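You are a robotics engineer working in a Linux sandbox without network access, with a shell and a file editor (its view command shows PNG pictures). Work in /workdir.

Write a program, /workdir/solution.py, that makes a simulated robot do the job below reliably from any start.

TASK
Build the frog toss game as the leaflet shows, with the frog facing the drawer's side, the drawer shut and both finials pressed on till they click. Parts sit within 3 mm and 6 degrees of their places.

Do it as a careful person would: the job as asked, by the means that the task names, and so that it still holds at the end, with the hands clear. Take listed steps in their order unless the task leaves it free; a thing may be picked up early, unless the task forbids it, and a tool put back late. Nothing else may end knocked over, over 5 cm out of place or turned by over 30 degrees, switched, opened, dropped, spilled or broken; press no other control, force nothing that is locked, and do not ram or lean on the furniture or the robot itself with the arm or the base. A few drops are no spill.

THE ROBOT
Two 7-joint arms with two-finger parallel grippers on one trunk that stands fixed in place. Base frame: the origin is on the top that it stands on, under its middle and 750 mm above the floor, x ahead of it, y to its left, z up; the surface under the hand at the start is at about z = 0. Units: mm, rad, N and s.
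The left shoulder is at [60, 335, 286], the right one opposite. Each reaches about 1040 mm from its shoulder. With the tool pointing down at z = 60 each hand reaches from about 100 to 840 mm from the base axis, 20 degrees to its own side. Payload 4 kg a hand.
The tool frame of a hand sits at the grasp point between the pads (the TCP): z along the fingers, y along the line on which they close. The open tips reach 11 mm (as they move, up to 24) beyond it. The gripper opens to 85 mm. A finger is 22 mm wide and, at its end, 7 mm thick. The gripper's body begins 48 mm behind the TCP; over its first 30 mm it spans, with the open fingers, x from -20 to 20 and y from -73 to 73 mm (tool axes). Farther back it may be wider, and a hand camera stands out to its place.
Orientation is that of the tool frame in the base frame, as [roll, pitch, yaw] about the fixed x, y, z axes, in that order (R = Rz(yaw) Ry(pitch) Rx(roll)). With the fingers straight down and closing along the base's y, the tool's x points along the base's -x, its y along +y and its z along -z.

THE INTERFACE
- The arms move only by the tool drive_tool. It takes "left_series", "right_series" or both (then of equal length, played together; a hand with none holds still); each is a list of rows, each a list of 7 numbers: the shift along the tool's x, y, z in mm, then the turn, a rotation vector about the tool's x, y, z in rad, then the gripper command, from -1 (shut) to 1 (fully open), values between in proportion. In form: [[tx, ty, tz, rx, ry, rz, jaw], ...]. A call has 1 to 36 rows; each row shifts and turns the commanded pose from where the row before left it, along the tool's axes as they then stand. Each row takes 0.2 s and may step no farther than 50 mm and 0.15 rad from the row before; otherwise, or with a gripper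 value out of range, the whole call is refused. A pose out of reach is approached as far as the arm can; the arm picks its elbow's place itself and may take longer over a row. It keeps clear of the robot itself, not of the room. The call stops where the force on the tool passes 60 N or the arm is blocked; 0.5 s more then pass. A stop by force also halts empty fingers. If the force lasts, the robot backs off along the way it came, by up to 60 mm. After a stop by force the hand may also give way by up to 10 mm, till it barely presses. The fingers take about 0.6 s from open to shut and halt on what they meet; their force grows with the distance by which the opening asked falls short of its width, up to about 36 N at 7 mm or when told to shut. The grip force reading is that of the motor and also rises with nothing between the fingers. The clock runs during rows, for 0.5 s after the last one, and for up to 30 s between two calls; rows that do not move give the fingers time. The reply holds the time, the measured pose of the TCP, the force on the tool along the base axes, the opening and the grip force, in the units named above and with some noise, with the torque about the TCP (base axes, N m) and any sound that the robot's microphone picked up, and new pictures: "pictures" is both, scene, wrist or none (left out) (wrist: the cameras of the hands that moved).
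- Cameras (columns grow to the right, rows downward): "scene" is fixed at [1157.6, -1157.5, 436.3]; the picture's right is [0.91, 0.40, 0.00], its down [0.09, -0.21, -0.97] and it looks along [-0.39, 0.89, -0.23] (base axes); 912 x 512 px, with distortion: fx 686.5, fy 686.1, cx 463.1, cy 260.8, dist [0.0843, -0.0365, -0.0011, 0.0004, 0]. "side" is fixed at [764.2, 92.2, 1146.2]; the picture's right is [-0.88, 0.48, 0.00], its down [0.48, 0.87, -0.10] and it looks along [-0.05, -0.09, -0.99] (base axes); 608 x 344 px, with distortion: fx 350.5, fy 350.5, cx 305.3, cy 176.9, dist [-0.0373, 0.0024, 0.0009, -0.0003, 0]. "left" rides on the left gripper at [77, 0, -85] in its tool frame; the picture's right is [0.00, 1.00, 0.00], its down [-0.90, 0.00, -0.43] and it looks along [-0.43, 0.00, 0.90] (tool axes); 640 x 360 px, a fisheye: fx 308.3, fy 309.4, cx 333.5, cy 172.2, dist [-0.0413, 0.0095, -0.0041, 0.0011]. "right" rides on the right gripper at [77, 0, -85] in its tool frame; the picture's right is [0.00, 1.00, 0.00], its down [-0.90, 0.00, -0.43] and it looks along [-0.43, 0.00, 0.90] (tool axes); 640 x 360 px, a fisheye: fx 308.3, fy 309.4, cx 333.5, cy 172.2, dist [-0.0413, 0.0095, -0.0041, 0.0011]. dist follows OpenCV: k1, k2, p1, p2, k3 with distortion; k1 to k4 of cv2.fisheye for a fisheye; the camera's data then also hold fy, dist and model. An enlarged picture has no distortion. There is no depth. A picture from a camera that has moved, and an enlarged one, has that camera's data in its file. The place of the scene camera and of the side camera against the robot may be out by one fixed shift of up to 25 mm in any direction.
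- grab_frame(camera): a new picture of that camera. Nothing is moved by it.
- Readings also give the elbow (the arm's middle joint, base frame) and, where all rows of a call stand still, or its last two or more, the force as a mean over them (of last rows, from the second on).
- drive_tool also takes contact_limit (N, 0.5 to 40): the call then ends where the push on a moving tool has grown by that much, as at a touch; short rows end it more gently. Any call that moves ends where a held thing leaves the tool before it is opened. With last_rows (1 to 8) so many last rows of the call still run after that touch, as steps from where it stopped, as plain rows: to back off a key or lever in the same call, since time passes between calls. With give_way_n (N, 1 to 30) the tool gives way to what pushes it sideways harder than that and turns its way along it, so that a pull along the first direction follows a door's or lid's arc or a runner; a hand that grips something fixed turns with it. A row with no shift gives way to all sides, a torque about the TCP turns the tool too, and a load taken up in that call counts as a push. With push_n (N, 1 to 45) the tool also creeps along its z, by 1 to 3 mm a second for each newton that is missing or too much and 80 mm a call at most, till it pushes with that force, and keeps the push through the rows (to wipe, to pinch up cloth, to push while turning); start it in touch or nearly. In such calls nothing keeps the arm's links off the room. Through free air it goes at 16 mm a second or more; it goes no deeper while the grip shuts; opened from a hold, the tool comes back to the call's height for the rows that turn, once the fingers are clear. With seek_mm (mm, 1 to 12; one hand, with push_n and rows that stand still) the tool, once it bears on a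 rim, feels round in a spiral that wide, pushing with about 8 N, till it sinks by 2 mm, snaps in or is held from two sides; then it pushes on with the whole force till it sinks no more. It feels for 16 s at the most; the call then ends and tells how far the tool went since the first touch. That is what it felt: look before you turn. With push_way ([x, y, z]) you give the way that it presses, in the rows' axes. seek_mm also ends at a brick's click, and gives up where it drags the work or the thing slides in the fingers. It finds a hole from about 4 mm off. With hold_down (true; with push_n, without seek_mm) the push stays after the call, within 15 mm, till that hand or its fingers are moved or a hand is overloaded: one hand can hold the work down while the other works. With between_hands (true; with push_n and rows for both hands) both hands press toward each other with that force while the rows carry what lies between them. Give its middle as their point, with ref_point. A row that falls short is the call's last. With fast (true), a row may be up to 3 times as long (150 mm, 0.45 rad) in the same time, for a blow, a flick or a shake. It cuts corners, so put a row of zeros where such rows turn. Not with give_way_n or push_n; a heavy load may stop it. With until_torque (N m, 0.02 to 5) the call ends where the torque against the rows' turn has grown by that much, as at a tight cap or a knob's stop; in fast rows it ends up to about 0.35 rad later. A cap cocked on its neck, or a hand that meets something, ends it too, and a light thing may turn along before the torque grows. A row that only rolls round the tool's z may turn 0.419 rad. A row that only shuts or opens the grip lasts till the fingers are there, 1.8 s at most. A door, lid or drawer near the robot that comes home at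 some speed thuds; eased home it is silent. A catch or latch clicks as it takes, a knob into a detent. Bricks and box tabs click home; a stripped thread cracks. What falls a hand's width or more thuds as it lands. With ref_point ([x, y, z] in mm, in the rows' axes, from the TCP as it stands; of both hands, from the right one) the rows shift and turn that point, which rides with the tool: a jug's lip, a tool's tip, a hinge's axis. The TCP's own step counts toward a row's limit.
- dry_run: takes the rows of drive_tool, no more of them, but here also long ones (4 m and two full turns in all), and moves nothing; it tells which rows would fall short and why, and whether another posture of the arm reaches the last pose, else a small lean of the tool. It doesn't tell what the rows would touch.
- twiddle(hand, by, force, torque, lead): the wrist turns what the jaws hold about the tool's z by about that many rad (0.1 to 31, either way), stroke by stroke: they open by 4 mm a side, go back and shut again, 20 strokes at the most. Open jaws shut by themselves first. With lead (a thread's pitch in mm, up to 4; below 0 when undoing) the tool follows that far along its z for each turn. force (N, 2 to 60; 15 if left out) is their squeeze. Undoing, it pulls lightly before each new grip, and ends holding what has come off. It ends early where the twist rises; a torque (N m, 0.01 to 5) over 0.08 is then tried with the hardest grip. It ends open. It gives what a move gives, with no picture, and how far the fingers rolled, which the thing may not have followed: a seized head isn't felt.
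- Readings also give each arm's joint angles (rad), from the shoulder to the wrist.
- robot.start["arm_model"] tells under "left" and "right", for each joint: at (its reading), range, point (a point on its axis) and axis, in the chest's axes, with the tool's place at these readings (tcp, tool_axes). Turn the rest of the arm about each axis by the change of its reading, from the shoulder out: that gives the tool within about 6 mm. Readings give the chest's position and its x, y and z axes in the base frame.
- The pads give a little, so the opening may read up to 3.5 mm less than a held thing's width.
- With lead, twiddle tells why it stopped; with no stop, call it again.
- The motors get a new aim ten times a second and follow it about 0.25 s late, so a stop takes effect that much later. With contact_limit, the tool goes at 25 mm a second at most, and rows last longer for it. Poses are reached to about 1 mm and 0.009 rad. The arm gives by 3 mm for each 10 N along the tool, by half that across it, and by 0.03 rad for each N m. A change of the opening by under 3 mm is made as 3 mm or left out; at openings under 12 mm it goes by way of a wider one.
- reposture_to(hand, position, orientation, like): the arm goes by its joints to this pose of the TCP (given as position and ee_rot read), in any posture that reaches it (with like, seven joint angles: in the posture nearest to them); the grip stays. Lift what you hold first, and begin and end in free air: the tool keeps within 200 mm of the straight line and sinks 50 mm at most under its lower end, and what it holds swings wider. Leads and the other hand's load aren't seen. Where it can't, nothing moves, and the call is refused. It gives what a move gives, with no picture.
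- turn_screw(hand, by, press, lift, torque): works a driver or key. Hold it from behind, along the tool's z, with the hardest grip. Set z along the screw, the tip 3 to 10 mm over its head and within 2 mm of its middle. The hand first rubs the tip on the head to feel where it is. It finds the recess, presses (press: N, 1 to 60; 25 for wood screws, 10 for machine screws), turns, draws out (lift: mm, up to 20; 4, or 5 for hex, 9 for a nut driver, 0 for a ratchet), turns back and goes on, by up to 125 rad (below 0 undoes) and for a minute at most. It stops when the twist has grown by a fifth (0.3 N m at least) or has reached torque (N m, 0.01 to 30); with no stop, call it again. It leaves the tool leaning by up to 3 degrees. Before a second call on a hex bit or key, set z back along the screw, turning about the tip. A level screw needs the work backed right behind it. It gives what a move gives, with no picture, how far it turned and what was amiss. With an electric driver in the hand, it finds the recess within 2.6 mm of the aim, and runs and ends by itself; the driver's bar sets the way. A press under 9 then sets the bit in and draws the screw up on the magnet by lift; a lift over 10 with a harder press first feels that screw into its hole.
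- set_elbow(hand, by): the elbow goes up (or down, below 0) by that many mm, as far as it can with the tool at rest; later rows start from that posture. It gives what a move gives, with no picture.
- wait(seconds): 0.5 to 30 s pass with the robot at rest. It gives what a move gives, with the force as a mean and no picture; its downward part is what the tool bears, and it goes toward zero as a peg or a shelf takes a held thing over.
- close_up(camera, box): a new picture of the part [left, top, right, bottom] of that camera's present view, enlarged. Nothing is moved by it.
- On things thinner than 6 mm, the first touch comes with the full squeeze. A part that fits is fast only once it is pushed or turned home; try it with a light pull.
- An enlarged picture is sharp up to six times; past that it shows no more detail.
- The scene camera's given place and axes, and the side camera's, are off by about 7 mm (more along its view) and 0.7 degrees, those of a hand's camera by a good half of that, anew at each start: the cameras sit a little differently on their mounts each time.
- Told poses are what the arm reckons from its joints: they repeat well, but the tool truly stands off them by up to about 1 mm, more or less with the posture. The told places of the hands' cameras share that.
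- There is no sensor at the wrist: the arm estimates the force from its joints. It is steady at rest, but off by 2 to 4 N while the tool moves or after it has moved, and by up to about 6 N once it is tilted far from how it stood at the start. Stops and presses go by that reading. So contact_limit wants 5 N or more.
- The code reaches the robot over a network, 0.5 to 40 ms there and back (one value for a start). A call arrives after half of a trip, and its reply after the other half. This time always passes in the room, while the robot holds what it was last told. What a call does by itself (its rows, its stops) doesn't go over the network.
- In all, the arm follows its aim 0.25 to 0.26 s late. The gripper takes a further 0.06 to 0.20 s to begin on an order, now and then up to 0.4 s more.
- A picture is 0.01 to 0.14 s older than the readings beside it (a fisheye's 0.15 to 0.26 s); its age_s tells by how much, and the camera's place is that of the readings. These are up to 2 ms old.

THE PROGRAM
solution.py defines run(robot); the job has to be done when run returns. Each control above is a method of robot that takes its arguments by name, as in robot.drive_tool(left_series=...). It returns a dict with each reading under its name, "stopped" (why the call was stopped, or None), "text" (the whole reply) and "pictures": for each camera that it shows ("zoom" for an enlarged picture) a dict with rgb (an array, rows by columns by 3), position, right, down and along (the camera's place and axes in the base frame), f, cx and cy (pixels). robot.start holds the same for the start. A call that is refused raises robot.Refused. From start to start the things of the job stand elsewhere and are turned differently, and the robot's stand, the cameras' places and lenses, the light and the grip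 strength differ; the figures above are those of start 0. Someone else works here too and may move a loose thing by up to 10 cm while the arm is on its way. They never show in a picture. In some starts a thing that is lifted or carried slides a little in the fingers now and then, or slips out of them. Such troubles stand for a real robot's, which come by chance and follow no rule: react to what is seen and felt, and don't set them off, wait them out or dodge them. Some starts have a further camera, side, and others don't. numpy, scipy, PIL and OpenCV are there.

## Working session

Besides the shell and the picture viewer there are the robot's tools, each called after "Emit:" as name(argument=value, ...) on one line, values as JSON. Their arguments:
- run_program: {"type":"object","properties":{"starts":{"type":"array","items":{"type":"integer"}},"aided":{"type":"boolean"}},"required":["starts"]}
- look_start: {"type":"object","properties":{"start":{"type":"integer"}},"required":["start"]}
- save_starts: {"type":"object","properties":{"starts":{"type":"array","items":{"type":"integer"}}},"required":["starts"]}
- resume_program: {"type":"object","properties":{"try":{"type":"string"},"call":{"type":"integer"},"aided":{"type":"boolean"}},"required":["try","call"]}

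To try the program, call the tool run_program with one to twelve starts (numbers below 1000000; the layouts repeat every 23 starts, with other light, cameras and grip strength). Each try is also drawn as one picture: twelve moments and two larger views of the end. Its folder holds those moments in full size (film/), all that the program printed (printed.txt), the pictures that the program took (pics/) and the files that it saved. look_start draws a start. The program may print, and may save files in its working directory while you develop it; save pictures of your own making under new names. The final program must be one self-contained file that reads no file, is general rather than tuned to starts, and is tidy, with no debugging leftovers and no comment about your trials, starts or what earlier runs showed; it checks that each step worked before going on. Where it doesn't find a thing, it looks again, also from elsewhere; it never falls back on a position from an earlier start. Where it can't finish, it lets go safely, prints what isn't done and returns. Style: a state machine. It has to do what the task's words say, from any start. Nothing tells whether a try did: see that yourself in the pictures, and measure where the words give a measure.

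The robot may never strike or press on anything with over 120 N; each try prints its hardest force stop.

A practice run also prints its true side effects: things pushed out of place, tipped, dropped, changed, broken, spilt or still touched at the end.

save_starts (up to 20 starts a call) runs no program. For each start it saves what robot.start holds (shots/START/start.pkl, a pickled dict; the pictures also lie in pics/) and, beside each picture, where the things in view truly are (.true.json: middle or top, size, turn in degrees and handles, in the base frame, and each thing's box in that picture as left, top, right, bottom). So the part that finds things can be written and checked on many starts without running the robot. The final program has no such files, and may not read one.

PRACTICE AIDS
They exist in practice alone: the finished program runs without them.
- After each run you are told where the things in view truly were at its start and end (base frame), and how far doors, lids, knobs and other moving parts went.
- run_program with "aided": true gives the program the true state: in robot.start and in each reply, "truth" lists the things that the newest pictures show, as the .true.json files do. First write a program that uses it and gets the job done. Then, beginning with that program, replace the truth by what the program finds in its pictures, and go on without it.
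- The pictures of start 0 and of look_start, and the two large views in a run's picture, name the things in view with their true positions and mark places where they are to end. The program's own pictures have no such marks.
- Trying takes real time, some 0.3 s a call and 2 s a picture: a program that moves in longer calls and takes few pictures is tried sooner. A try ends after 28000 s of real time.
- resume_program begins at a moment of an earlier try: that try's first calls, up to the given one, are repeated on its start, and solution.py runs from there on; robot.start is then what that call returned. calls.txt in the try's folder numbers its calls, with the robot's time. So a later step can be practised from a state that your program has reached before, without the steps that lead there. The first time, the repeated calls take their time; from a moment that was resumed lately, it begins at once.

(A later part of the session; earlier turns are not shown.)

```bash
cd /workdir; cat src/60_grasps.py
```

```text
# --------------------------------------------------------------------------------------
# Grasps, and plans that take a part to its place or to a better rest on the table
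# --------------------------------------------------------------------------------------

STANDOFF = 70.0       # the hand comes in straight from this far
MOST_LEAN = 72.0      # degrees between the fingers and straight down


def pinches(name):
    """Where the fingers may take a part: point, line of closing, width, how far the tips may reach
    past the point, and a cost."""
    if name == "drawer":
        return [((0, y, 24), EX, 70, (10,), cost) for y, cost in ((28, 0), (40, 1))]
    if name == "frog":
        return [((0, -12, 30), EX, 34, (9, 5), 0), ((0, 9, 9), EX, 46, (7.5, 3), 0.6), ((0, 0, -5), EX, 24, (3, 6), 4),
                ((0, 0, -5), EY, 16, (3, 6), 4)] + [((15 * s, 0, 1.5), EY, 52, (4, 10), 3) for s in SIDES]
    if name == "wheel":
        across = [turn(EX, a)[:3, 1] for a in range(0, 180, 10)]
        return ([((0, 0, 0), axis, round(np.ptp(SHAPES[name].vertices @ axis)), (14, 10), 0) for axis in across]
                + [(turn(EX, a)[:3, 2] * 10, turn(EX, a)[:3, 1], 3, (5,), 6) for a in (0, 90, 180, 270)])
    if name == "bridge":
        found = [((0, y, 7), EX, 51, (6, 3.5), 1.5 + abs(y) / 5) for y in (0, -3, 3)]
        found += [((22 * s, 0, 4), EX, 7, (4, 1), 4) for s in SIDES]
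        for degrees in (0, -45, 45, -90, 90):
            outward = turn(EY, degrees)[:3, 2]
            found.append((22 * outward + 12 * EZ, EY, 12, (12, 7), abs(degrees) / 55))
            found += [(20 * outward + 12 * EZ, outward, 11, (4, 1), 5)] * (abs(degrees) < 90)
        return found
    if name == "finial":
        return [((0, 0, 13.5), turn(EZ, a)[:3, 0], 24, (11, 8, 5.5), 0) for a in range(0, 180, 15)]
    if "post" in name:
        heights = ((92, 0), (76, 1), (55, 2)) if name == "tall post" else ((33, 0), (23, 0.5), (9, 2))
        found = [((0, 0, z), axis, 22, (16, 10, 5.5, 1, -3), cost) for axis in (EX, EY) for z, cost in heights]
        if name == "short post":
            found += [((0, 0, 15), EZ, 60, (6, 2), 4)] + [((0, 0, -8), axis, 12, (5, 1), 5) for axis in (EX, EY)]
        return found
    top = (lambda x: 70 - 0.397 * x) if name == "side fence" else (lambda x: SHAPES[name].high[2])
    bites = (9.5, 6) if name == "front rail" else (24, 12, 7)
    found = [((x, 0, top(x) - 8), EY, 6, bites, abs(x) / 40) for x in (0, -30, 30, -50, 50, -80, 80) if abs(x) < SHAPES[name].high[0] - 25]
    if name == "front rail":     # by its edges, should it lie flat
        found += [((x, 0, 15), EZ, 30, (1.6, 0.5, -0.5), 20) for x in (-60, 60)]
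    if name == "side fence":
        found += [((x, 0, top(x) / 2), turn(EY, 10.8)[:3, 2], round(top(x - 11)), (1.6, 0.5, -0.5), 20) for x in (30, 45)]
    return found


class Grasps:
    """All the grasps of one kind of part: tool poses in the part's frame, widths, pinched points and costs."""

    def __init__(self, name):
        self.shape, rows = SHAPES[name], []
        for point, axis, width, bites, cost in pinches(name):
            first = -EZ if abs(axis[2]) < 0.01 else unit(np.cross(axis, EX if abs(axis[0]) < 0.5 else EY))
            for degrees, sign, (k, bite), aside in itertools.product(range(0, 360, 10), SIDES, enumerate(bites), (0, -4, 4)):
                z, y = turn(axis, degrees)[:3, :3] @ first, sign * axis
                x = np.cross(y, z)
                tool = pose(np.c_[x, y, z], point - z * (finger_tip(width) - bite) + x * aside)
                rows.append((tool, width, point, cost + 0.5 * k + abs(aside) / 6))
        self.tools, self.widths, self.points, self.costs = (np.array(column) for column in zip(*rows))
        self.fits = functools.lru_cache(maxsize=None)(self.fits)

    def fits(self, k):
        """Whether the open hand gets there without touching the part."""
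        spheres = spread(backed(self.tools[k], (0, 8, 16, 30)), gripper(self.widths[k] + 8).fine)
        return gaps(spheres, [Body(self.shape, np.eye(4))], 3, table=False).min() > 1.8


grasps_of = functools.lru_cache(maxsize=None)(Grasps)


def backed(T, distances):
    return np.array([T @ shift(z=-d) for d in distances])


def awkwardness(side, tools, widths):
    """A cost for each tool pose; infinite where the arm can't take it or the hand would meet the table."""
    cost, (x, y, z, height) = np.full(len(tools), np.inf), tools[:, 2].T
    lean = np.degrees(np.arccos(np.clip(-z, -1, 1)))
    tips = height + z * finger_tip(widths) - 11 * np.abs(x) - (widths / 2 + 11) * np.abs(y)
    near = np.flatnonzero((lean < MOST_LEAN) & (tips > 1) & (height + 100 * x - 82 * z > 3))
    joints, _, slack = posture(side, tools[near])
    slack = np.minimum(slack, posture(side, tools[near] @ shift(z=-STANDOFF))[2])
    cost[near] = np.where(slack > 0.03, (lean[near] / 28) ** 2 + 2 * np.maximum(np.abs(joints[:, 6]) - 1.8, 0)
                          + 5 * np.maximum(0.3 - slack, 0) + np.maximum(-side * tools[near, 1, 3] - 120, 0) / 40, np.inf)
    return cost


def placing_cost(side, target, came_from, grasps, index=slice(None)):
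    """The awkwardness of some grasps with the part at a target; the arm has to reach where it comes from as well."""
    costs = awkwardness(side, target @ grasps.tools[index], grasps.widths[index])
    usable = np.flatnonzero(np.isfinite(costs))
    costs[usable[posture(side, moved(target, came_from) @ grasps.tools[index][usable])[2] < 0.03]] = np.inf
    return costs


def room(side, tool, width, bodies, came_from=None):
    """How the hand fits at a pose and on its way in: the opening to use, and a cost that is infinite if it doesn't."""
    poses = backed(tool, np.r_[7:40:8, 50, STANDOFF])
    if came_from is not None:
        poses = np.concatenate([poses, [moved(tool, came_from * share) for share in np.linspace(0.1, 1, 8)]])
    if gaps(limb_spheres(posture(side, poses[::3])[1], poses[::3]), bodies, 26).min() > 25:
        for extra, margin, cost in ((16, 3.5, 0), (9, 2.5, 0.8), (8, 1.0, 2)):
            opening = int(min(max(width, 7) + extra, OPEN))
            hands = np.vstack([gripper(opening).fine, gripper(width).fine[::3]])
            if all(gaps(spread(some, hands), bodies, margin + 1).min() > margin for some in (tool, poses)):
                return opening, cost
    return None, np.inf


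class Plan:
    """A part, the arm and grasp that take it, and the pose that it is to get."""

    def __init__(self, arm, part, tool, width, point, opening, target, release, final, cost=0.0):
        self.arm, self.part, self.tool, self.width, self.point = arm, part, tool, width, point
        self.opening, self.target, self.release, self.final, self.cost = opening, target, release, final, cost
        self.symmetry = np.eye(4)     # the turn of the part against its place that doesn't show
        self.failures, self.cabinet_checked, self.handover = 0, False, False


def distrust(barred, side, tools):
    """A cost for tool poses that are like those which have failed."""
    return sum(3 * np.exp(-(((tools - T)[..., :3, :] * [60, 60, 60, 1] / 35) ** 2).sum((-1, -2))) for s, T in barred if s == side)


def best_plan(arms, parts, targets, bodies, came_from, final, barred=()):
    """The cheapest way to take one of the parts to one of the targets (pose, cost), or None."""
    options = []
    for arm, part in itertools.product(arms, parts):
        grasps = grasps_of(part.name)
        taking = grasps.costs + awkwardness(arm.side, part.T @ grasps.tools, grasps.widths)
        taking += distrust(barred, arm.side, part.T @ grasps.tools)
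        usable = np.flatnonzero(np.isfinite(taking))
        for target, extra in targets:
            costs = taking[usable] + extra + 1.2 * placing_cost(arm.side, target, came_from, grasps, usable)
            options += [(costs[i], arm, part, usable[i], target) for i in np.flatnonzero(np.isfinite(costs))]
    options.sort(key=lambda option: option[0])

    @functools.lru_cache(maxsize=None)
    def room_to_take(arm, part, k):
        grasps, others = grasps_of(part.name), [b for b in bodies if b is not part]
        return room(arm.side, part.T @ grasps.tools[k], grasps.widths[k], others, 40 * EZ) if grasps.fits(k) else (0, np.inf)

    best, least, tried = None, np.inf, 0
    for cost, arm, part, k, target in options:
        if cost >= least or tried > 400:
            break
        opening, taking = room_to_take(arm, part, k)
        if cost + taking < least:
            grasps, others, tried = grasps_of(part.name), [b for b in bodies if b is not part], tried + 1
            release, placing = room(arm.side, target @ grasps.tools[k], grasps.widths[k], others, came_from)
            if cost + taking + placing < least:
                least = cost + taking + placing
                best = Plan(arm, part, grasps.tools[k], grasps.widths[k], grasps.points[k], opening, target, release, final, least)
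    log("plan", best and (best.arm.name, best.part.name, best.point, best.width, best.opening, best.release, "lean", round(angle((best.part.T @ best.tool)[:3, 2], -EZ)), round(angle((best.target @ best.tool)[:3, 2], -EZ))), round(least, 2), len(options), tried)  # dev
    return best


# For each kind, the directions in its own frame that point up when it rests on the table, and a cost
RESTS = {"frog": [((0, 0.41, 0.91), 0), ((0, -0.41, 0.91), 0), ((0.57, 0, 0.82), 1), ((-0.57, 0, 0.82), 1),
                  ((0, 0.96, 0.26), 6), ((0.98, 0.04, -0.19), 8), ((-0.98, 0.04, -0.19), 8)],
         "bridge": [(EZ, 0), (EY, 9), (-EY, 9)],
         "finial": [(EZ, 0)] + [(turn(EZ, a)[:3, :3] @ (0.99, 0, 0.11), 6) for a in range(0, 360, 30)],
         "short post": [(EZ, 0)] + [(s * axis, 6) for axis in (EX, EY) for s in SIDES],
         "tall post": [(s * axis, 0) for axis in (EX, EY) for s in SIDES]}


def resting(name, up, spot, degrees):
    """The pose of a part that rests at a spot."""
    shape, T = SHAPES[name], turn(EZ, degrees) @ aligning(up, EZ)
    return moved(T, spot - np.r_[apply(T, shape.middle)[:2], apply(T, shape.vertices)[:, 2].min()])


def free_spots(table, bodies, near, count):
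    """Bare spots of the table and the trays, those with much room, within easy reach and near some points first."""
    spots = lattice((280, -620, 0), (760, 621, 1), 20.0).reshape(-1, 3)
    spots = spots[within(table, spots, 60)]
    level = np.ones(len(spots), bool)
    for tray in (body for body in bodies if body.name in HOLDERS):
        slab, local = tray.shape.solids[0], apply(inv(tray.T), spots)
        outside = np.maximum(slab.low - local, local - slab.high)[:, :2].max(1)
        spots[outside < 0, 2] = TRAY
        level &= np.abs(outside) > 40
    bodies = [Body(Shape(b.shape.solids[1:], 1e3), b.T) if b.name in HOLDERS else b for b in bodies]
    free = np.min([gaps(spheres_at(spots + z * EZ), bodies, 130, table=False) + z / 2 for z in (3, 30, 60)], axis=0)
    from_base = np.linalg.norm(np.abs(spots) - shoulder_of(1) * [1, 1, 0], axis=1)
    cost = np.mean([np.linalg.norm(spots - p, axis=1) for p in near], axis=0) / 6 - free + np.maximum(np.abs(from_base - 480) - 70, 0) / 2
    chosen = []
    for k in np.argsort(cost):
        if level[k] and free[k] > 45 and len(chosen) < count and all(np.linalg.norm(spots[k] - spot) > 120 for spot in chosen):
            chosen.append(spots[k])
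    return chosen


def rest_targets(arms, part, spots, goals, bodies, came_from):
    """Poses in which to put a part down, each with a cost for taking it on from there to a goal."""
    grasps, targets = grasps_of(part.name), []
    placing = {arm: np.array([grasps.costs + placing_cost(arm.side, goal, came_from, grasps) for goal in goals]) for arm in arms}

    @functools.lru_cache(maxsize=None)
    def has_room(arm, k):
        tool = goals[placing[arm][:, k].argmin()] @ grasps.tools[k]
        return grasps.fits(k) and np.isfinite(room(arm.side, tool, grasps.widths[k], bodies, came_from)[1])

    def onward(arm, T):
        usable = np.flatnonzero(np.isfinite(placing[arm].min(0)))
        costs = placing[arm][:, usable].min(0) + awkwardness(arm.side, T @ grasps.tools[usable], grasps.widths[usable])
        return next((costs[i] for i in np.argsort(costs)[:np.isfinite(costs).sum()] if has_room(arm, usable[i])), 25)

    for (up, cost), (k, spot), degrees in itertools.product(RESTS[part.name], enumerate(spots), range(0, 360, 45)):
        T = resting(part.name, up, spot, degrees)
        cost += k + min(onward(arm, T) for arm in arms) + 6 * sum(angle(up, before) < 10 for before in part.rests)
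        targets.append((T, cost))
        if part.name == "finial" and up[2] < 0.5:     # the fingers may need room under it
            targets.append((moved(T, 4.5 * EZ), cost + 3))
    return targets


def rest_plan(arms, part, spots, bodies, barred, goals, came_from):
    """A plan to put a part down so that it can be taken from there to one of the goals; failing that, so that
    it can be stood up from there; failing that, anyhow. Or None."""
    if part.name not in RESTS:
        return None
    others, plans = [body for body in bodies if body is not part], []
    upright = [resting(part.name, RESTS[part.name][0][0], spot, degrees) for spot in spots for degrees in range(0, 360, 90)]
    for goals, came_from, extra in ((goals, came_from, 0), (upright, 30 * EZ, 8)):
        targets = rest_targets(arms, part, spots, goals, others, came_from) if goals else []
        for _ in range(8):
            plan = best_plan(arms, [part], [(T, cost + extra) for T, cost in targets], bodies, 30 * EZ, False, barred)
            if not plan or (plan.cost > 25 + extra and plans):
                break
            if best_plan(arms, [Body(part.shape, plan.target, part.name)], [(goal, 0) for goal in goals], others, came_from, True):
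                return plan
            plans.append(plan)
            targets = [(T, cost) for T, cost in targets if (apart(T, plan.target) > np.array([20, 50])).any()]
    return plans[0] if plans else None


def handover_plan(arms, part, goals, bodies, came_from, barred):
    """A plan to lift a board that lies flat and to hold it up aslant, so that the other hand can take it to a goal. Or None."""
    others, grasps, options = [body for body in bodies if body is not part], grasps_of(part.name), []
    for giver, taker in (arms, arms[::-1]):
        lifting = grasps.costs + awkwardness(giver.side, part.T @ grasps.tools, grasps.widths)
        placing = grasps.costs + np.min([placing_cost(taker.side, goal, came_from, grasps) for goal in goals], axis=0)
        for x, y, degrees, slant in itertools.product((400, 480), (0, -100, 100), (0, -35, 35), (45, 30, 58)):
            lean = turn(EZ, degrees) @ turn(EX, -slant * giver.side)
            normal, up = lean[:3, 2] * np.sign(part.T[2, 1]), lean[:3, 1] * -giver.side
            held = pose(np.c_[np.cross(normal, up), normal, up], (x, y, 300)) @ shift(*-part.shape.middle)
            cost = sum((costs[usable] + awkwardness(arm.side, held @ grasps.tools[usable], grasps.widths[usable])).min(initial=np.inf)
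                       for arm, costs in ((giver, lifting), (taker, placing)) for usable in [np.isfinite(costs)])
            options += [(cost, giver, taker, held)] * bool(np.isfinite(cost))
    for _, giver, taker, held in sorted(options, key=lambda option: option[0])[:24:2]:
        plan = best_plan([giver], [part], [(held, 0)], bodies, 30 * EZ, False, barred)
        if plan and takeover_plan(taker, Body(part.shape, held, part.name), held @ plan.tool, plan.width, goals, others, came_from):
            plan.handover = True
            return plan
    return None


def takeover_plan(arm, part, other_tool, other_width, goals, bodies, came_from):
    """A plan to take a part from the other hand, well away from that hand, and on to one of the goals."""
    other_hand = [Body(gripper(int(other_width)).shape, other_tool @ shift(x)) for x in (-25, 25)]
    return best_plan([arm], [part], [(goal, 0) for goal in goals], bodies + other_hand, came_from, True)


CABINET_GRASP = shift(0, 1, 79.5) @ DOWN     # through the frog's and the wheel's holes

# Where the hand is, in the cabinet's frame, when it brings a large part, and how far it reaches at that height
FARTHEST = {"drawer": [(0, -240, 660)], "back board": [(0, 81, 610)], "side fence": [(-116, 0, 615), (116, 0, 615)]}


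def beyond_reach(side, spots, reach):
    """By how much these spots of the table are too far or too near for a hand that points down."""
    distance = np.linalg.norm(spots - shoulder_of(side)[:2], axis=-1)
    return np.maximum(distance - reach, 315 - distance)


def cabinet_places(cabinet, table, bodies, cost_of_moving):
    """Places with room for building and for the drawer's way in, the best first, each with the things in the way."""
    grid = lattice((380, -200, -180), (640, 201, 180), 10.0).reshape(-1, 3)
    grid = np.vstack([(*cabinet.T[:2, 3], heading(cabinet.T)), grid])
    c, s = np.cos(np.radians(grid[:, 2])), np.sin(np.radians(grid[:, 2]))
    swing = np.abs((grid[:, 2] - heading(cabinet.T) + 180) % 360 - 180)
    cost = (np.linalg.norm(grid[:, :2] - cabinet.T[:2, 3], axis=1) / 10 + swing / 12 + np.abs(grid[:, 1]) / 10
            + np.maximum(np.abs(grid[:, 0] - 470) - 40, 0) / 4)
    cost[1:] += cost_of_moving
    for x, y in corners(130, 95, 0)[::2, :2]:
        cost[~within(table, grid[:, :2] + np.c_[c * x - s * y, s * x + c * y], 15)] = np.inf
    for body in bodies:     # a large part has to be put in by a hand that can fetch it
        sides = [side for side in SIDES if beyond_reach(side, apply(body.T, (0, 28, 0))[:2], 675) <= 0] or SIDES
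        for x, y, reach in FARTHEST.get(body.name, ()):
            spots = grid[:, :2] + np.c_[c * x - s * y, s * x + c * y]
            cost += np.clip(2 * np.min([beyond_reach(side, spots, reach) for side in sides], axis=0), 0, 100)
    in_the_way = {}
    for body in bodies:
        marks = apply(body.T, cover(body.shape.solids, 16, 0)[:, :3])
        marks = marks[np.unique(np.c_[np.rint(marks[:, :2] / 8), marks[:, 2] > TRAY + 1.5], axis=0, return_index=True)[1]]
        marks, live = marks[marks[:, 2] < 150], np.flatnonzero(np.isfinite(cost))
        offset = (marks[None, :, :2] - grid[live, None, :2]).astype(np.float32)
        x = np.abs(offset[..., 0] * c[live, None] + offset[..., 1] * s[live, None])
        y = offset[..., 1] * c[live, None] - offset[..., 0] * s[live, None]
        gap = np.maximum(x - 130, np.abs(y) - 95)
        lane = np.maximum(x - 105, np.abs(y + 190) - 95)[:, (marks[:, 2] > TRAY + 1.5) | (body.name not in HOLDERS)].min(1, initial=99)
        near = np.minimum(gap.min(1), 99 if body.name == "drawer" else lane)
        cost[live] += np.maximum(30 - near, 0) / 5 + np.maximum(70 - gap[:, marks[:, 2] > 100].min(1, initial=99), 0) / 8
        in_the_way[body] = set(live[near < 10])
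        cost[live[near < 10]] += 60 if body.name in SMALL_PARTS else np.inf
    return [(shift(*grid[k, :2]) @ turn(EZ, grid[k, 2]), [b for b in bodies if k in in_the_way[b]])
            for k in np.argsort(cost)[:300] if np.isfinite(cost[k])]


def cabinet_plan(arms, cabinet, place, bodies, barred):
    """A plan to shift the cabinet, and the poses that it passes, as low as its way allows; or None."""
    outline, start = cover(cabinet.shape.solids[:3], 10, 0), cabinet.T
    tools = [(arm, CABINET_GRASP @ flip) for arm in arms for flip in HALF_TURN]
    vias = [place[:3, 3], start[:3, 3]] + list(lattice((440, -80, 0), (660, 81, 1), 70.0).reshape(-1, 3))
    for height, via in itertools.product((16, 42, 68, 160), [None] + vias):
        stops = [start, place] if via is None else [start, pose(start[:3, :3], via), pose(place[:3, :3], via), place]
        stops = [moved(T, (height - T[2, 3]) * EZ) for T in stops]
        way = np.concatenate([Leg(A, B).samples(10, 4) for A, B in zip(stops, stops[1:])])
        reach = min(gaps(spread(T, outline), bodies, 9, table=False).min() for T in (stops[0], stops[-1]))
        if reach > 2 and all(gaps(spread(some, outline), bodies, 9, table=False).min() > min(6, reach - 0.5)
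                             for some in (way[::5], way)):
            costs = [awkwardness(arm.side, way @ tool, 53).max() + distrust(barred, arm.side, start @ tool) for arm, tool in tools]
            if np.isfinite(min(costs)):
                arm, tool = tools[int(np.argmin(costs))]
                return Plan(arm, cabinet, tool, 53, np.array([0, 1, 62.0]), 57, place, 57, False), stops
    return None
```

```bash
cd /workdir; cat src/70_scene.py
```

```text
# --------------------------------------------------------------------------------------
# The scene: what is known of the things, and the moving and looking that keep it up to date
# --------------------------------------------------------------------------------------

# Places of the left hand (x, y, z, heading); the right hand's are their mirror images
READY, PARKED = (420, 300, 390, 25), (450, 480, 340, 140)
SURVEY = ((340, 450, 385, 35), (590, 450, 360, 35), (540, 190, 365, 90), (560, 220, 365, 165), (430, 430, 385, 250))
MARGINS = (22, 9, 3)    # a hand that has to get somewhere keeps the first of these that it can
SAG = 24.0              # a carried part gets this much more room below it


class Setback(Exception):
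    """Something didn't go as planned."""


def overhead(side, x, y, z, degrees):
    return moved(turn(EZ, degrees * side) @ DOWN, (x, y * side, z))


def novelty(views, point):
    """Rates lines of sight by how much they differ from those of earlier views."""
    earlier = np.array([unit(point - view.T[:3, 3]) for view in views]).reshape(-1, 3)
    return lambda sights: np.degrees(np.arccos((sights @ earlier.T).max(1, initial=0.57).clip(max=1))) / 7


class Scene:
    """The two arms and the things on the table."""

    def __init__(self, robot):
        self.robot, self.arms = robot, [Arm(robot, "left", 1), Arm(robot, "right", -1)]
        self.table = self.cabinet = None
        self.fixtures, self.loose, self.lumps = [], [], []
        self.built = {}     # the parts that are built in, each with a joint for its pose in the cabinet's frame

    @property
    def things(self):
        return ([self.cabinet] if self.cabinet else []) + list(self.built) + self.fixtures + self.loose

    @property
    def obstacles(self):
        return self.things + [lump.body for lump in self.lumps]

    @property
    def scenery(self):
        return ([self.table] if self.table else []) + self.things

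    def missing(self, name):
        return KINDS[name][1] - sum(part.name == name for part in self.things)

    def build_in(self, part, T):
        self.loose.remove(part)
        self.built[part] = Joint(inv(self.cabinet.T) @ T, *PLAY.get(part.name, (0.3, 0.4)))

    def take_out(self, part):
        del self.built[part]
        self.loose.append(part)

    def other(self, arm):
        return self.arms[arm is self.arms[0]]

    # ---- moving ----

    def space(self, arm, also=(), sag=0.0):
        return Space(arm, self.other(arm), self.obstacles + list(also), sag)

    def way(self, arm, goal):
        """The legs of a way with as much room as can be had, or None."""
        legs = self.space(arm, sag=SAG).route(goal, MARGINS[:2]) if arm.load else None
        return self.space(arm).route(goal, MARGINS) if legs is None else legs

    def travel(self, arm, legs):
        if legs and not arm.follow([T for leg in legs for T in leg.steps()] + [legs[-1].B] * 2):
            raise Setback(f"the {arm.name} arm was stopped on its way: {arm.stopped}")
        arm.resettle()

    def go(self, arm, goal):
        """Takes a hand to a pose by a clear way; the other hand makes room if it has to."""
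        self.untwist(arm)
        other = self.other(arm)
        crowded = np.linalg.norm(other.T[:2, 3] - goal[:2, 3]) < 260 and not other.load
        legs = None if crowded else self.space(arm, sag=SAG).route(goal)
        for making_room in (other, arm, other):
            if legs is None:
                self.park(making_room)
                legs = self.way(arm, goal)
        if legs is None:
            raise Setback(f"the {arm.name} hand has no clear way")
        self.travel(arm, legs)

    def park(self, arm):
        self.travel(arm, self.way(arm, overhead(arm.side, *PARKED)))

    def untwist(self, arm):
        """A twisted arm goes up into free air and takes its usual posture."""
        if arm.twisted(arm.T):
            parked = overhead(arm.side, *PARKED)
            self.travel(arm, self.space(arm).route(parked) or self.space(arm).route(pose(arm.aim[:3, :3], parked[:3, 3]), MARGINS))
            if arm.T[2, 3] > PARKED[2] - 10:
                arm.reposture(parked)

    def get_ready(self):
        """Takes both hands up over the table, with the elbows raised."""
        for arm in sorted(self.arms, key=lambda arm: -arm.T[2, 3]):
            ready = overhead(arm.side, *READY)
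            if self.cabinet:
                self.go(arm, ready)
            else:
                arm.straight(pose(arm.aim[:3, :3], ready[:3, 3]) if arm.twisted(ready) else ready, rest=2)
            if arm.twisted(ready) or arm.joints[1] < 0:
                arm.reposture(ready)

    # ---- looking ----

    def view(self, arm, point=None, size=None, wobble=None):
        """A view from where the hand is: enlarged round a point, or all of it. None if the point is out of view."""
        picture = arm.zoom(point, size) if size else self.robot.grab_frame(camera=arm.name)["pictures"][arm.name]
        return picture and arm.view(picture, wobble, [self.other(arm)])

    def find_vantage(self, arm, points, hidden_by, worth, distances, elevations, also=()):
        """The legs of a way to where the hand's camera sees the points well, or None."""
        self.untwist(arm)
        space = self.space(arm, also)
        poses, sights, seconds = space.vantages(points.mean(0), distances, elevations)
        costs, best, least, shares, failures = seconds - worth(sights), None, np.inf, {}, 0
        for k in np.argsort(costs)[:900]:
            if costs[k] >= least - 0.5 or failures > 8:
                break
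            eye = tuple(np.rint((poses[k] @ arm.camera)[:3, 3]))
            if eye not in shares:
                shares[eye] = space.seen_share(poses[k], points, hidden_by)
            cost = costs[k] + 14 * max(0.9 - shares[eye], 0)
            if shares[eye] > 0.3 and cost < least - 0.5 and space.clear(poses[k], 25):
                legs = space.route(poses[k])
                failures += legs is None
                if legs is not None:
                    best, least = legs, cost
        return best

    def look_round(self, point, size, count, views=(), body=None, distances=(230, 290), elevations=(42, 55, 70), arms=None):
        """Adds to some views of a point till there are so many, each from another side."""
        hidden_by = [b for b in self.things if b is not body]
        views, hidden_by = list(views), hidden_by + [lump.body for lump in self.lumps if lump.body.shape.clearance(point[None])[0] > 12]
        for arm in arms or sorted(self.arms, key=lambda arm: (arm.load is not None, -arm.side * point[1])):
            if len(views) < count and np.linalg.norm(self.other(arm).T[:2, 3] - point[:2]) < 330:
                self.park(self.other(arm))
            while len(views) < count:
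                legs = self.find_vantage(arm, point + corners(9, 9, 6), hidden_by, novelty(views, point), distances, elevations)
                self.travel(arm, legs)
                view = legs is not None and self.view(arm, point, size)
                if not view:
                    break
                views.append(view)
        return views

    def overview(self):
        """Views of the whole table, taken by both hands at once."""
        self.get_ready()
        views = []
        for stop in SURVEY:
            ways = [self.space(arm).leg(arm.aim, overhead(arm.side, *stop)).steps() for arm in self.arms]
            ways = [way + [way[-1]] * (max(map(len, ways)) + 3 - len(way)) for way in ways]
            reply = self.robot.drive_tool(pictures="wrist", **{f"{arm.name}_series": arm.rows(way)
                                                               for arm, way in zip(self.arms, ways)})
            if not all([arm.arrived(reply, way) for arm, way in zip(self.arms, ways)]):
                raise Setback("an arm was stopped while it looked over the table")
            views += [arm.view(reply["pictures"][arm.name], None, [self.other(arm)]) for arm in self.arms]
        return views

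    def measure(self, views, reaches, targets=(), joints=(), spreads=((2, 2, 0.1), (0.01, 0.01, 1)), **options):
        """Fits the cabinet with all that is built in, and further targets. Gives each body's share of edges found."""
        base = Joint(self.cabinet.T, *spreads)
        targets = [*targets, (self.cabinet, [base])] + [(part, [base, seat]) for part, seat in self.built.items()]
        joints = [*joints, base, *self.built.values(), *{view.wobble: None for view in views}]
        shares = fit(views, targets, joints, self.scenery, reaches, **options)
        return {body: share for (body, _), share in zip(targets, shares)}

    # ---- finding ----

    def survey(self):
        """Looks over the table and finds all that it can."""
        views, first = self.overview(), not self.table
        self.lumps = []
        self.locate_cabinet(views)
        if first:
            self.table = find_table(top_view([Backdrop(view, [self.cabinet]) for view in views], GREEN, 0))
        self.locate_drawer(views)
        self.locate_fixtures(views)
        self.suppose_in_holders()
        if first:
            self.calibrate(views)
        self.confirm_parts(views)
        self.locate_drawer(views)
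        self.find_parts(views, np.array([150, -750, 2]), np.array([950, 750, 75]))

    def locate_cabinet(self, views):
        if self.cabinet and self.measure(views, (8, 4, 2), spreads=FLAT)[self.cabinet] > 0.55:
            return
        cabinet, share = find_cabinet(views)
        log("cabinet", show(cabinet.T), round(share, 2))  # dev
        if share < 0.4:
            raise Setback("the cabinet wasn't found")
        self.cabinet = self.cabinet or cabinet
        self.cabinet.T = cabinet.T
        self.measure(views, (3, 2), spreads=FLAT)

    def look_for_cabinet(self, arm):
        views = self.look_round(apply(self.cabinet.T, (0, 0, DECK)), None, 3, (), self.cabinet, (300, 360), (50, 65), [arm])
        if not views:
            raise Setback("the cabinet can't be looked at")
        self.locate_cabinet(views)

    def locate_drawer(self, views):
        if self.missing("drawer") > 0:
            drawer, share = find_drawer(views, [Backdrop(view, self.things) for view in views], self.scenery)
            log("drawer", show(drawer.T), round(share, 2))  # dev
            self.loose += [drawer] * (share > 0.5)

    def locate_fixtures(self, views):
        """Finds the trays and the leaflet, unless they are where they were."""
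        if self.fixtures and all(settle(views, b.name, [b.T], (0.1, 0.02), [other for other in self.scenery if other is not b], (2,))[1] > 0.4
                                 for b in self.fixtures):
            return
        self.fixtures = []
        backdrops = [Backdrop(view, self.things) for view in views]
        green = bare_table(backdrops, self.table)
        for name in HOLDERS:
            tray, share = find_tray(views, backdrops, name, green, self.scenery)
            log(name, show(tray.T), round(share, 2))  # dev
            self.fixtures.append(tray)
        backdrops = [Backdrop(view, self.things) for view in views]
        self.fixtures.append(find_leaflet(views, backdrops, bare_table(backdrops, self.table), self.scenery)[0])

    def suppose_in_holders(self):
        """Large parts are looked for in their holders first."""
        self.loose += [part for name in KINDS if name not in SMALL_PARTS and self.missing(name) > 0 for part in self.in_holders(name)
                       if all(np.linalg.norm(part.middle - other.middle) > 25 for other in self.loose)]

    def in_holders(self, name):
        return [Body(SHAPES[name], tray.T @ T, name) for tray in self.fixtures
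                for kind, T in HOLDERS.get(tray.name, ()) if kind == name]

    def calibrate(self, views):
        """Works out how the cameras sit on their mounts, from close views of the cabinet as well."""
        point = apply(self.cabinet.T, (0, 0, DECK))
        for arm in self.arms:
            views = views + self.look_round(point, 330, 2, (), self.cabinet, (330,), (50, 65), [arm])
        trays = [(tray, [Joint(tray.T, *FLAT)]) for tray in self.fixtures if tray.name in HOLDERS]
        wood_tray, (joint,) = trays[-1]
        held = [(part, [joint, inv(wood_tray.T) @ part.T]) for part in self.loose if KINDS[part.name][0] in (RED, WHITE)]
        joints = [chain[0] for _, chain in trays] + [arm.mount for arm in self.arms]
        shares = self.measure(views, (3, 2), trays + held, joints, FLAT, most=100)
        for arm in self.arms:
            arm.mount.spread /= 50
            arm.mount.reset(arm.mount.T)
        log("calibrated", np.array(list(shares.values())), *[np.r_[arm.mount.T[:3, 3], np.degrees(rotvec(arm.mount.T))] for arm in self.arms])  # dev

    def confirm_parts(self, views):
        """Forgets the loose parts that the views don't show where they are thought to be."""
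        for part in list(self.loose):
            others = [body for body in self.scenery if body is not part]
            found, share = settle(views, part.name, spins(part), (1.5, 2), others, (3, 2))
            log("confirm", part.name, np.array(apart(found.T, part.T)), round(share, 2))  # dev
            if share < 0.45:
                self.loose.remove(part)
            elif part.name not in SMALL_PARTS:
                part.T = found.T

    def wanted(self, colour):
        return [name for name, kind in KINDS.items() if kind[0] == colour and self.missing(name) > 0]

    def lumps_in(self, views, colours, low, high):
        backdrops = [Backdrop(view, self.scenery) for view in views]
        return [lump for colour in colours for lump in find_lumps(backdrops, colour, self.things, self.table, low, high)]

    def find_parts(self, views, low, high):
        """Finds the missing parts that lie within a box. What it can't make out stays an obstacle."""
        waiting = self.lumps_in(views, [colour for colour in (BRASS, RED, WHITE) if self.wanted(colour)], low, high)
        self.lumps = [lump for lump in self.lumps if ((lump.middle < low) | (lump.middle > high)).any()] + waiting
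        log("lumps", [(l.colour, l.middle.round(), len(l.points)) for l in waiting])  # dev
        for _ in range(16):
            waiting = [lump for lump in waiting if self.wanted(lump.colour)]
            if not waiting:
                break
            lump = max(waiting, key=lambda lump: (lump.colour, len(lump.points)))
            waiting.remove(lump)
            close = self.identify(lump, views)
            if close:
                rest = self.lumps_in(close + views, [lump.colour], lump.points.min(0) - 4, lump.points.max(0) + 5)
                self.lumps = [other for other in self.lumps if other is not lump and not other.belongs_to(self.loose[-1])] + rest
                waiting = [other for other in waiting + rest if other in self.lumps]
        self.lumps = [lump for lump in self.lumps if self.wanted(lump.colour)]

    def identify(self, lump, wide):
        """Looks at a lump till it knows a part in it. Gives the close views if it does."""
        views = []
        for count in (3, 5):
            views = self.look_round(lump.middle, max(130, lump.size + 45), count, views, lump.body)
            hull = Hull(lump, views + wide, self.scenery)
            for name in self.wanted(lump.colour) if len(views) > 1 else ():
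                guesses = hull.poses(name, 10) + [part.T for part in self.in_holders(name)
                                                  if np.linalg.norm(part.middle - lump.middle) < 25]
                part, share = recognise(views, name, guesses, self.scenery) if guesses else (None, 0)
                log("identify", lump.middle.round(), len(views), name, len(guesses), round(share, 2), part and show(part.T))  # dev
                if share > good_fit(name, views):
                    snap("found", views[:2], [part], self.scenery)  # dev
                    self.loose.append(part)
                    return views
            if not hull.filled.any():
                break
        return None

    def search(self, point):
        """Looks for the missing parts round a point."""
        point = np.r_[point[:2], 30]
        views = self.look_round(point + 50 * EZ, None, 5, (), self.cabinet, (260, 330), (50, 62, 75))
        self.locate_drawer(views)
        self.find_parts(views, point - (170, 170, 28), point + (170, 170, 110))

    def look_again(self, part, guesses=()):
        """Looks where a part should be. Tells whether it is there; if not, it is forgotten."""
        views = self.look_round(part.middle, 2 * part.shape.radius + 70, 3, (), part)
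        self.loose.remove(part)
        near = settle(views, part.name, [part.T], (6, 20), self.scenery, (9, 6))[0].T
        found, share = recognise(views, part.name, [near, *spins(part), *guesses], self.scenery)
        log("look again", part.name, round(share, 2), found and np.array(apart(found.T, part.T)))  # dev
        if share > (good_fit(part.name, views) if part.name in SMALL_PARTS else 0.55):
            part.T = found.T
            self.loose.append(part)
        return part in self.loose
```

```bash
cd /workdir; cat dev/all.sh dev/build.sh dev/hook.py dev/fake.py dev/resume.sh dev/lg.sh
```

```text
#!/bin/bash
cd /workdir/dev; printf '%s\n' "$@" | OMP_NUM_THREADS=1 OPENBLAS_NUM_THREADS=1 xargs -P2 -I{} sh -c 'timeout ${T:-150} python3 why.py {} 2>&1 | tail -4 || true; ' | cut -c1-${W:-420}
#!/bin/bash
# build.sh [extra dev files]: src + hooks -> solution.py
cd /workdir; cat src/*.py "$@" > solution.py; python3 -m py_compile solution.py


# ---- development only ----
import time as _time, pickle as _pickle
np.set_printoptions(precision=2, suppress=True, linewidth=170)
_log = open("log.txt", "w")
_clock = [0.0, 0]
def log(*a):
    print(f"[{_clock[0]:6.1f} #{_clock[1]}]", *a, file=_log, flush=True)
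class Spy:
    def __init__(self, robot):
        self._r = robot; self.start = robot.start; self.Refused = robot.Refused; self.truth = {}; self.n = 0
    def __getattr__(self, name):
        f = getattr(self._r, name)
        def call(**k):
            r = f(**k); _clock[1] += 1
            _clock[0] = r.get("clock", _clock[0])
            if r.get("stopped"): log("STOP", name, r["stopped"])
            extra = [l for l in r["text"].split("\n") if not l.startswith(("left_", "right_", "chest", "clock")) and "joints allow" not in l and l.strip()]
            if extra and name not in ("close_up", "grab_frame", "dry_run") and not r.get("stopped"): log("TEXT", name, " | ".join(extra)[:300])
            elif extra and r.get("stopped") and len(extra) > 1: log("TEXT", name, " | ".join(extra[1:])[:300])
            return r
        return call
def show(T): return f'{T[:3,3]} head {heading(T):.1f} tilt {angle(T[:3,2],EZ):.1f}'
def off(j): o=j.offset; return np.r_[o[:3],np.degrees(o[3:])]
import os as _os
_os.makedirs('snaps',exist_ok=True); _os.makedirs('states',exist_ok=True)
def snap(tag,views,bodies,others):
    ims=[]
    for view in views:
        im=view.rgb[...,::-1].copy()
        for k,b in enumerate(bodies):
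            e=Edges(view,b,[b.T],list(bodies)+list(others),1.0,most=300)
            if e.count:
                for p in view.project(apply(b.T,e.marks)): cv2.circle(im,(int(round(p[0]*4)),int(round(p[1]*4))),5,(255,0,255) if k==0 else (0,255,255),-1,cv2.LINE_AA,2)
        ims.append(cv2.resize(im,(int(im.shape[1]*520/im.shape[0]),520),interpolation=cv2.INTER_AREA))
    if ims: cv2.imwrite(f'snaps/{_clock[1]:04d}_{tag}.jpg',np.hstack(ims))
class _P(_pickle.Pickler):
    def persistent_id(self,o):
        if isinstance(o,Spy): return ('robot',)
        if isinstance(o,Shape):
            for n,s in SHAPES.items():
                if s is o: return ('shape',n)
        if isinstance(o,type) and o.__name__ in ('Builder','Scene','Arm','Body','Shape','Solid','Step','Plan','Joint','Lens','Lump','View'): return ('class',o.__name__)
def checkpoint(b,state):
    if state.__name__ in ('choose','carry','put_down','push_finial','recover','line_up','finish','inspect','grasp'):
        with open(f'states/{_clock[1]:04d}_{state.__name__}.pkl','wb') as f: _P(f).dump((b,state.__name__,list(_clock)))
def restore(robot,path):
    class U(_pickle.Unpickler):
        def persistent_load(self,p): return robot if p[0]=='robot' else SHAPES[p[1]] if p[0]=='shape' else globals()[p[1]]
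    b,name,c=U(open(path,'rb')).load(); _clock[:]=c
    return b,name
"""Runs the state machine with perfect perception and a kinematic arm."""
import sys; sys.path.insert(0,'/workdir/dev')
import dv; from dv import *
import io,collections
G=dv.__dict__
VERB=os.environ.get('V')
LOG=[]
def _log(*a):
    LOG.append(' '.join(map(str,a)))
    if VERB and a[0] not in ('resettle','grasp','grip','line up','entry','entered','inserted','short','check','standoff','lowered'): print('   ',LOG[-1][:200])
G.update(log=_log,snap=lambda *a:None,checkpoint=lambda *a:None)
class FView:
    def __init__(s,T): s.T=T; s.wobble=Joint(np.eye(4),1,1)
CAM=pose(np.c_[[0,1,0],unit([-0.9,0,-0.43]),unit([-0.43,0,0.9])],(77,0,-85))
class W: pass
class FArm(Arm):
    def __init__(s,robot,name,side):
        s.robot,s.name,s.side=robot,name,side; s.T=s.aim=overhead(side,*SURVEY[-1]); s.opening=s.width=OPEN; s.camera=CAM
        s.mount=Joint(np.eye(4),4,.5); s.load=s.grip=s.held_width=s.stopped=None; s.clicked=False; s.force=np.zeros(3); s.upd()
    def upd(s): s.joints,s.elbow,_=posture(s.side,s.T)
    def follow(s,poses,**o):
        W.rows+=len(poses)+3; b=W.b
        s.width=s.opening if s.opening>0 else (b.plan.width if b.state=='grasp' or s.load else 0)
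        P=np.array(poses); sl=posture(s.side,P)[2].min()
        if sl<-0.15: W.notes.append(f'slack {sl:.2f} in {b.state} {b.step and b.step.name}')
        others=[x for x in b.scene.things if x is not s.load and x is not (b.plan and b.plan.part) and x is not (b.step and b.step.part)]
        sp=spread(P,s.gripper.fine); g=min((gaps(sp,[x],2,table=False).min(),x.name) for x in others); g=min(g,(gaps(sp,[],2).min(),'table'))
        if g[0]<0.5: W.notes.append(f'hand gap {g[0]:.1f} {g[1]} in {b.state} {b.step and b.step.name}')
        s.T=s.aim=poses[-1]; s.upd()
        if s.load: s.load.T=s.T@s.grip
        if s.load and s.load.name=='finial' and b.state=='insert': s.clicked=True
        return True
    def can_follow(s,legs): W.dry+=1; return True
    def press(s,f): pass
    def resettle(s): pass
    def reposture(s,T): pass
    def shut_on(s,w): s.opening=0; s.follow([s.aim])
    def zoom(s,*a): return True
    def view(s,p,wobble=None,others=()): W.pics+=1; return FView(s.T@s.camera)
G['Arm']=FArm
G['settle']=lambda views,name,guesses,*a,**k:(Body(SHAPES[name],guesses[len(guesses)//2],name),1.0)
def _fit(views,targets,*a,**k):
    for b,ch in targets: b.T=chain_pose(ch)[0]
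    return [1.0]*len(targets)
G['fit']=_fit
Scene.view=lambda s,arm,*a,**k: arm.view(None)
def _survey(s):
    if s.table is None:
        B=W.B; s.table,s.cabinet=B[:2]; s.fixtures=[b for b in B if b.name in('brass tray','wood tray')]+[b for b in B if b.name=='leaflet']; s.loose=[b for b in B if b.name in KINDS]
    else: s.get_ready()
Scene.survey=_survey
Scene.look_again=lambda s,part,g=(): bool(s.look_round(part.middle,100,3,(),part))
Scene.search=lambda s,p:None
class Rob:
    class Refused(Exception): pass
def _log2(*a):
    if a[0]=='STATE':
        W.b.state=a[1]; W.states.append((a[1],a[2],time.time()))
    _log(*a)
G['log']=_log2
def load_world(st):
    L=pickle.load(open(f'/workdir/view/L{st}.pkl','rb'))
    return [Body(SHAPES[n] if n!='table' else Shape([box(h[0],h[1],(-20,0),GREEN)],1e3),T,n) for n,T,h in L]
def simulate(B,tag):
    W.B=B; W.rows=W.dry=W.pics=0; W.notes=[]; W.states=[]; LOG.clear(); t0=time.time()
    b=W.b=Builder(Rob()); c0=B[1].T.copy()
    import contextlib; buf=io.StringIO()
    with contextlib.redirect_stdout(sys.stdout if VERB else buf): b.run()
    slow=[f'{s[0]}/{s[1]} {n[2]-s[2]:.0f}s' for s,n in zip(W.states,W.states[1:]) if n[2]-s[2]>12]
    rest=[s[1] for s in W.states if s[0]=='put_down']; nowatch=sum(l.startswith('watch None') for l in LOG)
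    print(f'== {tag}: cab {c0[:2,3].round()},{heading(c0):.0f} -> {B[1].T[:2,3].round()},{heading(B[1].T):.0f} rows {W.rows} dry {W.dry} cpu {time.time()-t0:.0f} rests {rest} nowatch {nowatch}',slow)
    print('     ',' | '.join(f'{k} x{v}' for k,v in collections.Counter(buf.getvalue().strip().split('\n')+W.notes).items())[:600],flush=True)
if __name__=='__main__':
    for st in sys.argv[1:]: simulate(load_world(st),st)
#!/bin/bash
# resume.sh RUNPREFIX NNNN [extra]: build a solution.py that goes on from a saved state
cd /workdir; f=$(ls /workdir/runs/$1*/states/$2*.pkl | head -1); echo $f; shift; shift
cat > /tmp/resume_tail.py <<E2


def run(robot):
    robot = Spy(robot)
    b, name = restore(robot, "$f")
    b.survey, first = getattr(b, name), b.survey
    def once():
        s = b.survey; del b.survey
        return getattr(b, name)
    b.survey = once
    b.run()
E2
dev/build.sh dev/hook.py /tmp/resume_tail.py "$@"
#!/bin/bash
# lg.sh RUNPREFIX FROMCALL TOCALL [extra exclude regex]
f=$(ls -d /workdir/runs/$1*|head -1)/log.txt
awk -v a=$2 -v b=$3 '{match($0,/#[0-9]+/); n=substr($0,RSTART+1,RLENGTH-1)+0; if(n>=a&&n<=b) print}' $f | grep -Ev "resettle|\] zoom|STATE (choose|grasp|lift|check_grip|insert|release|line_up|carry|approach|plan_step)${4:+|$4}" | sed -E 's/ +/ /g; s/\[ /[/g; s/ \]/]/g; s/np.int64//g; s/array//g' | cut -c1-${W:-220}
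```

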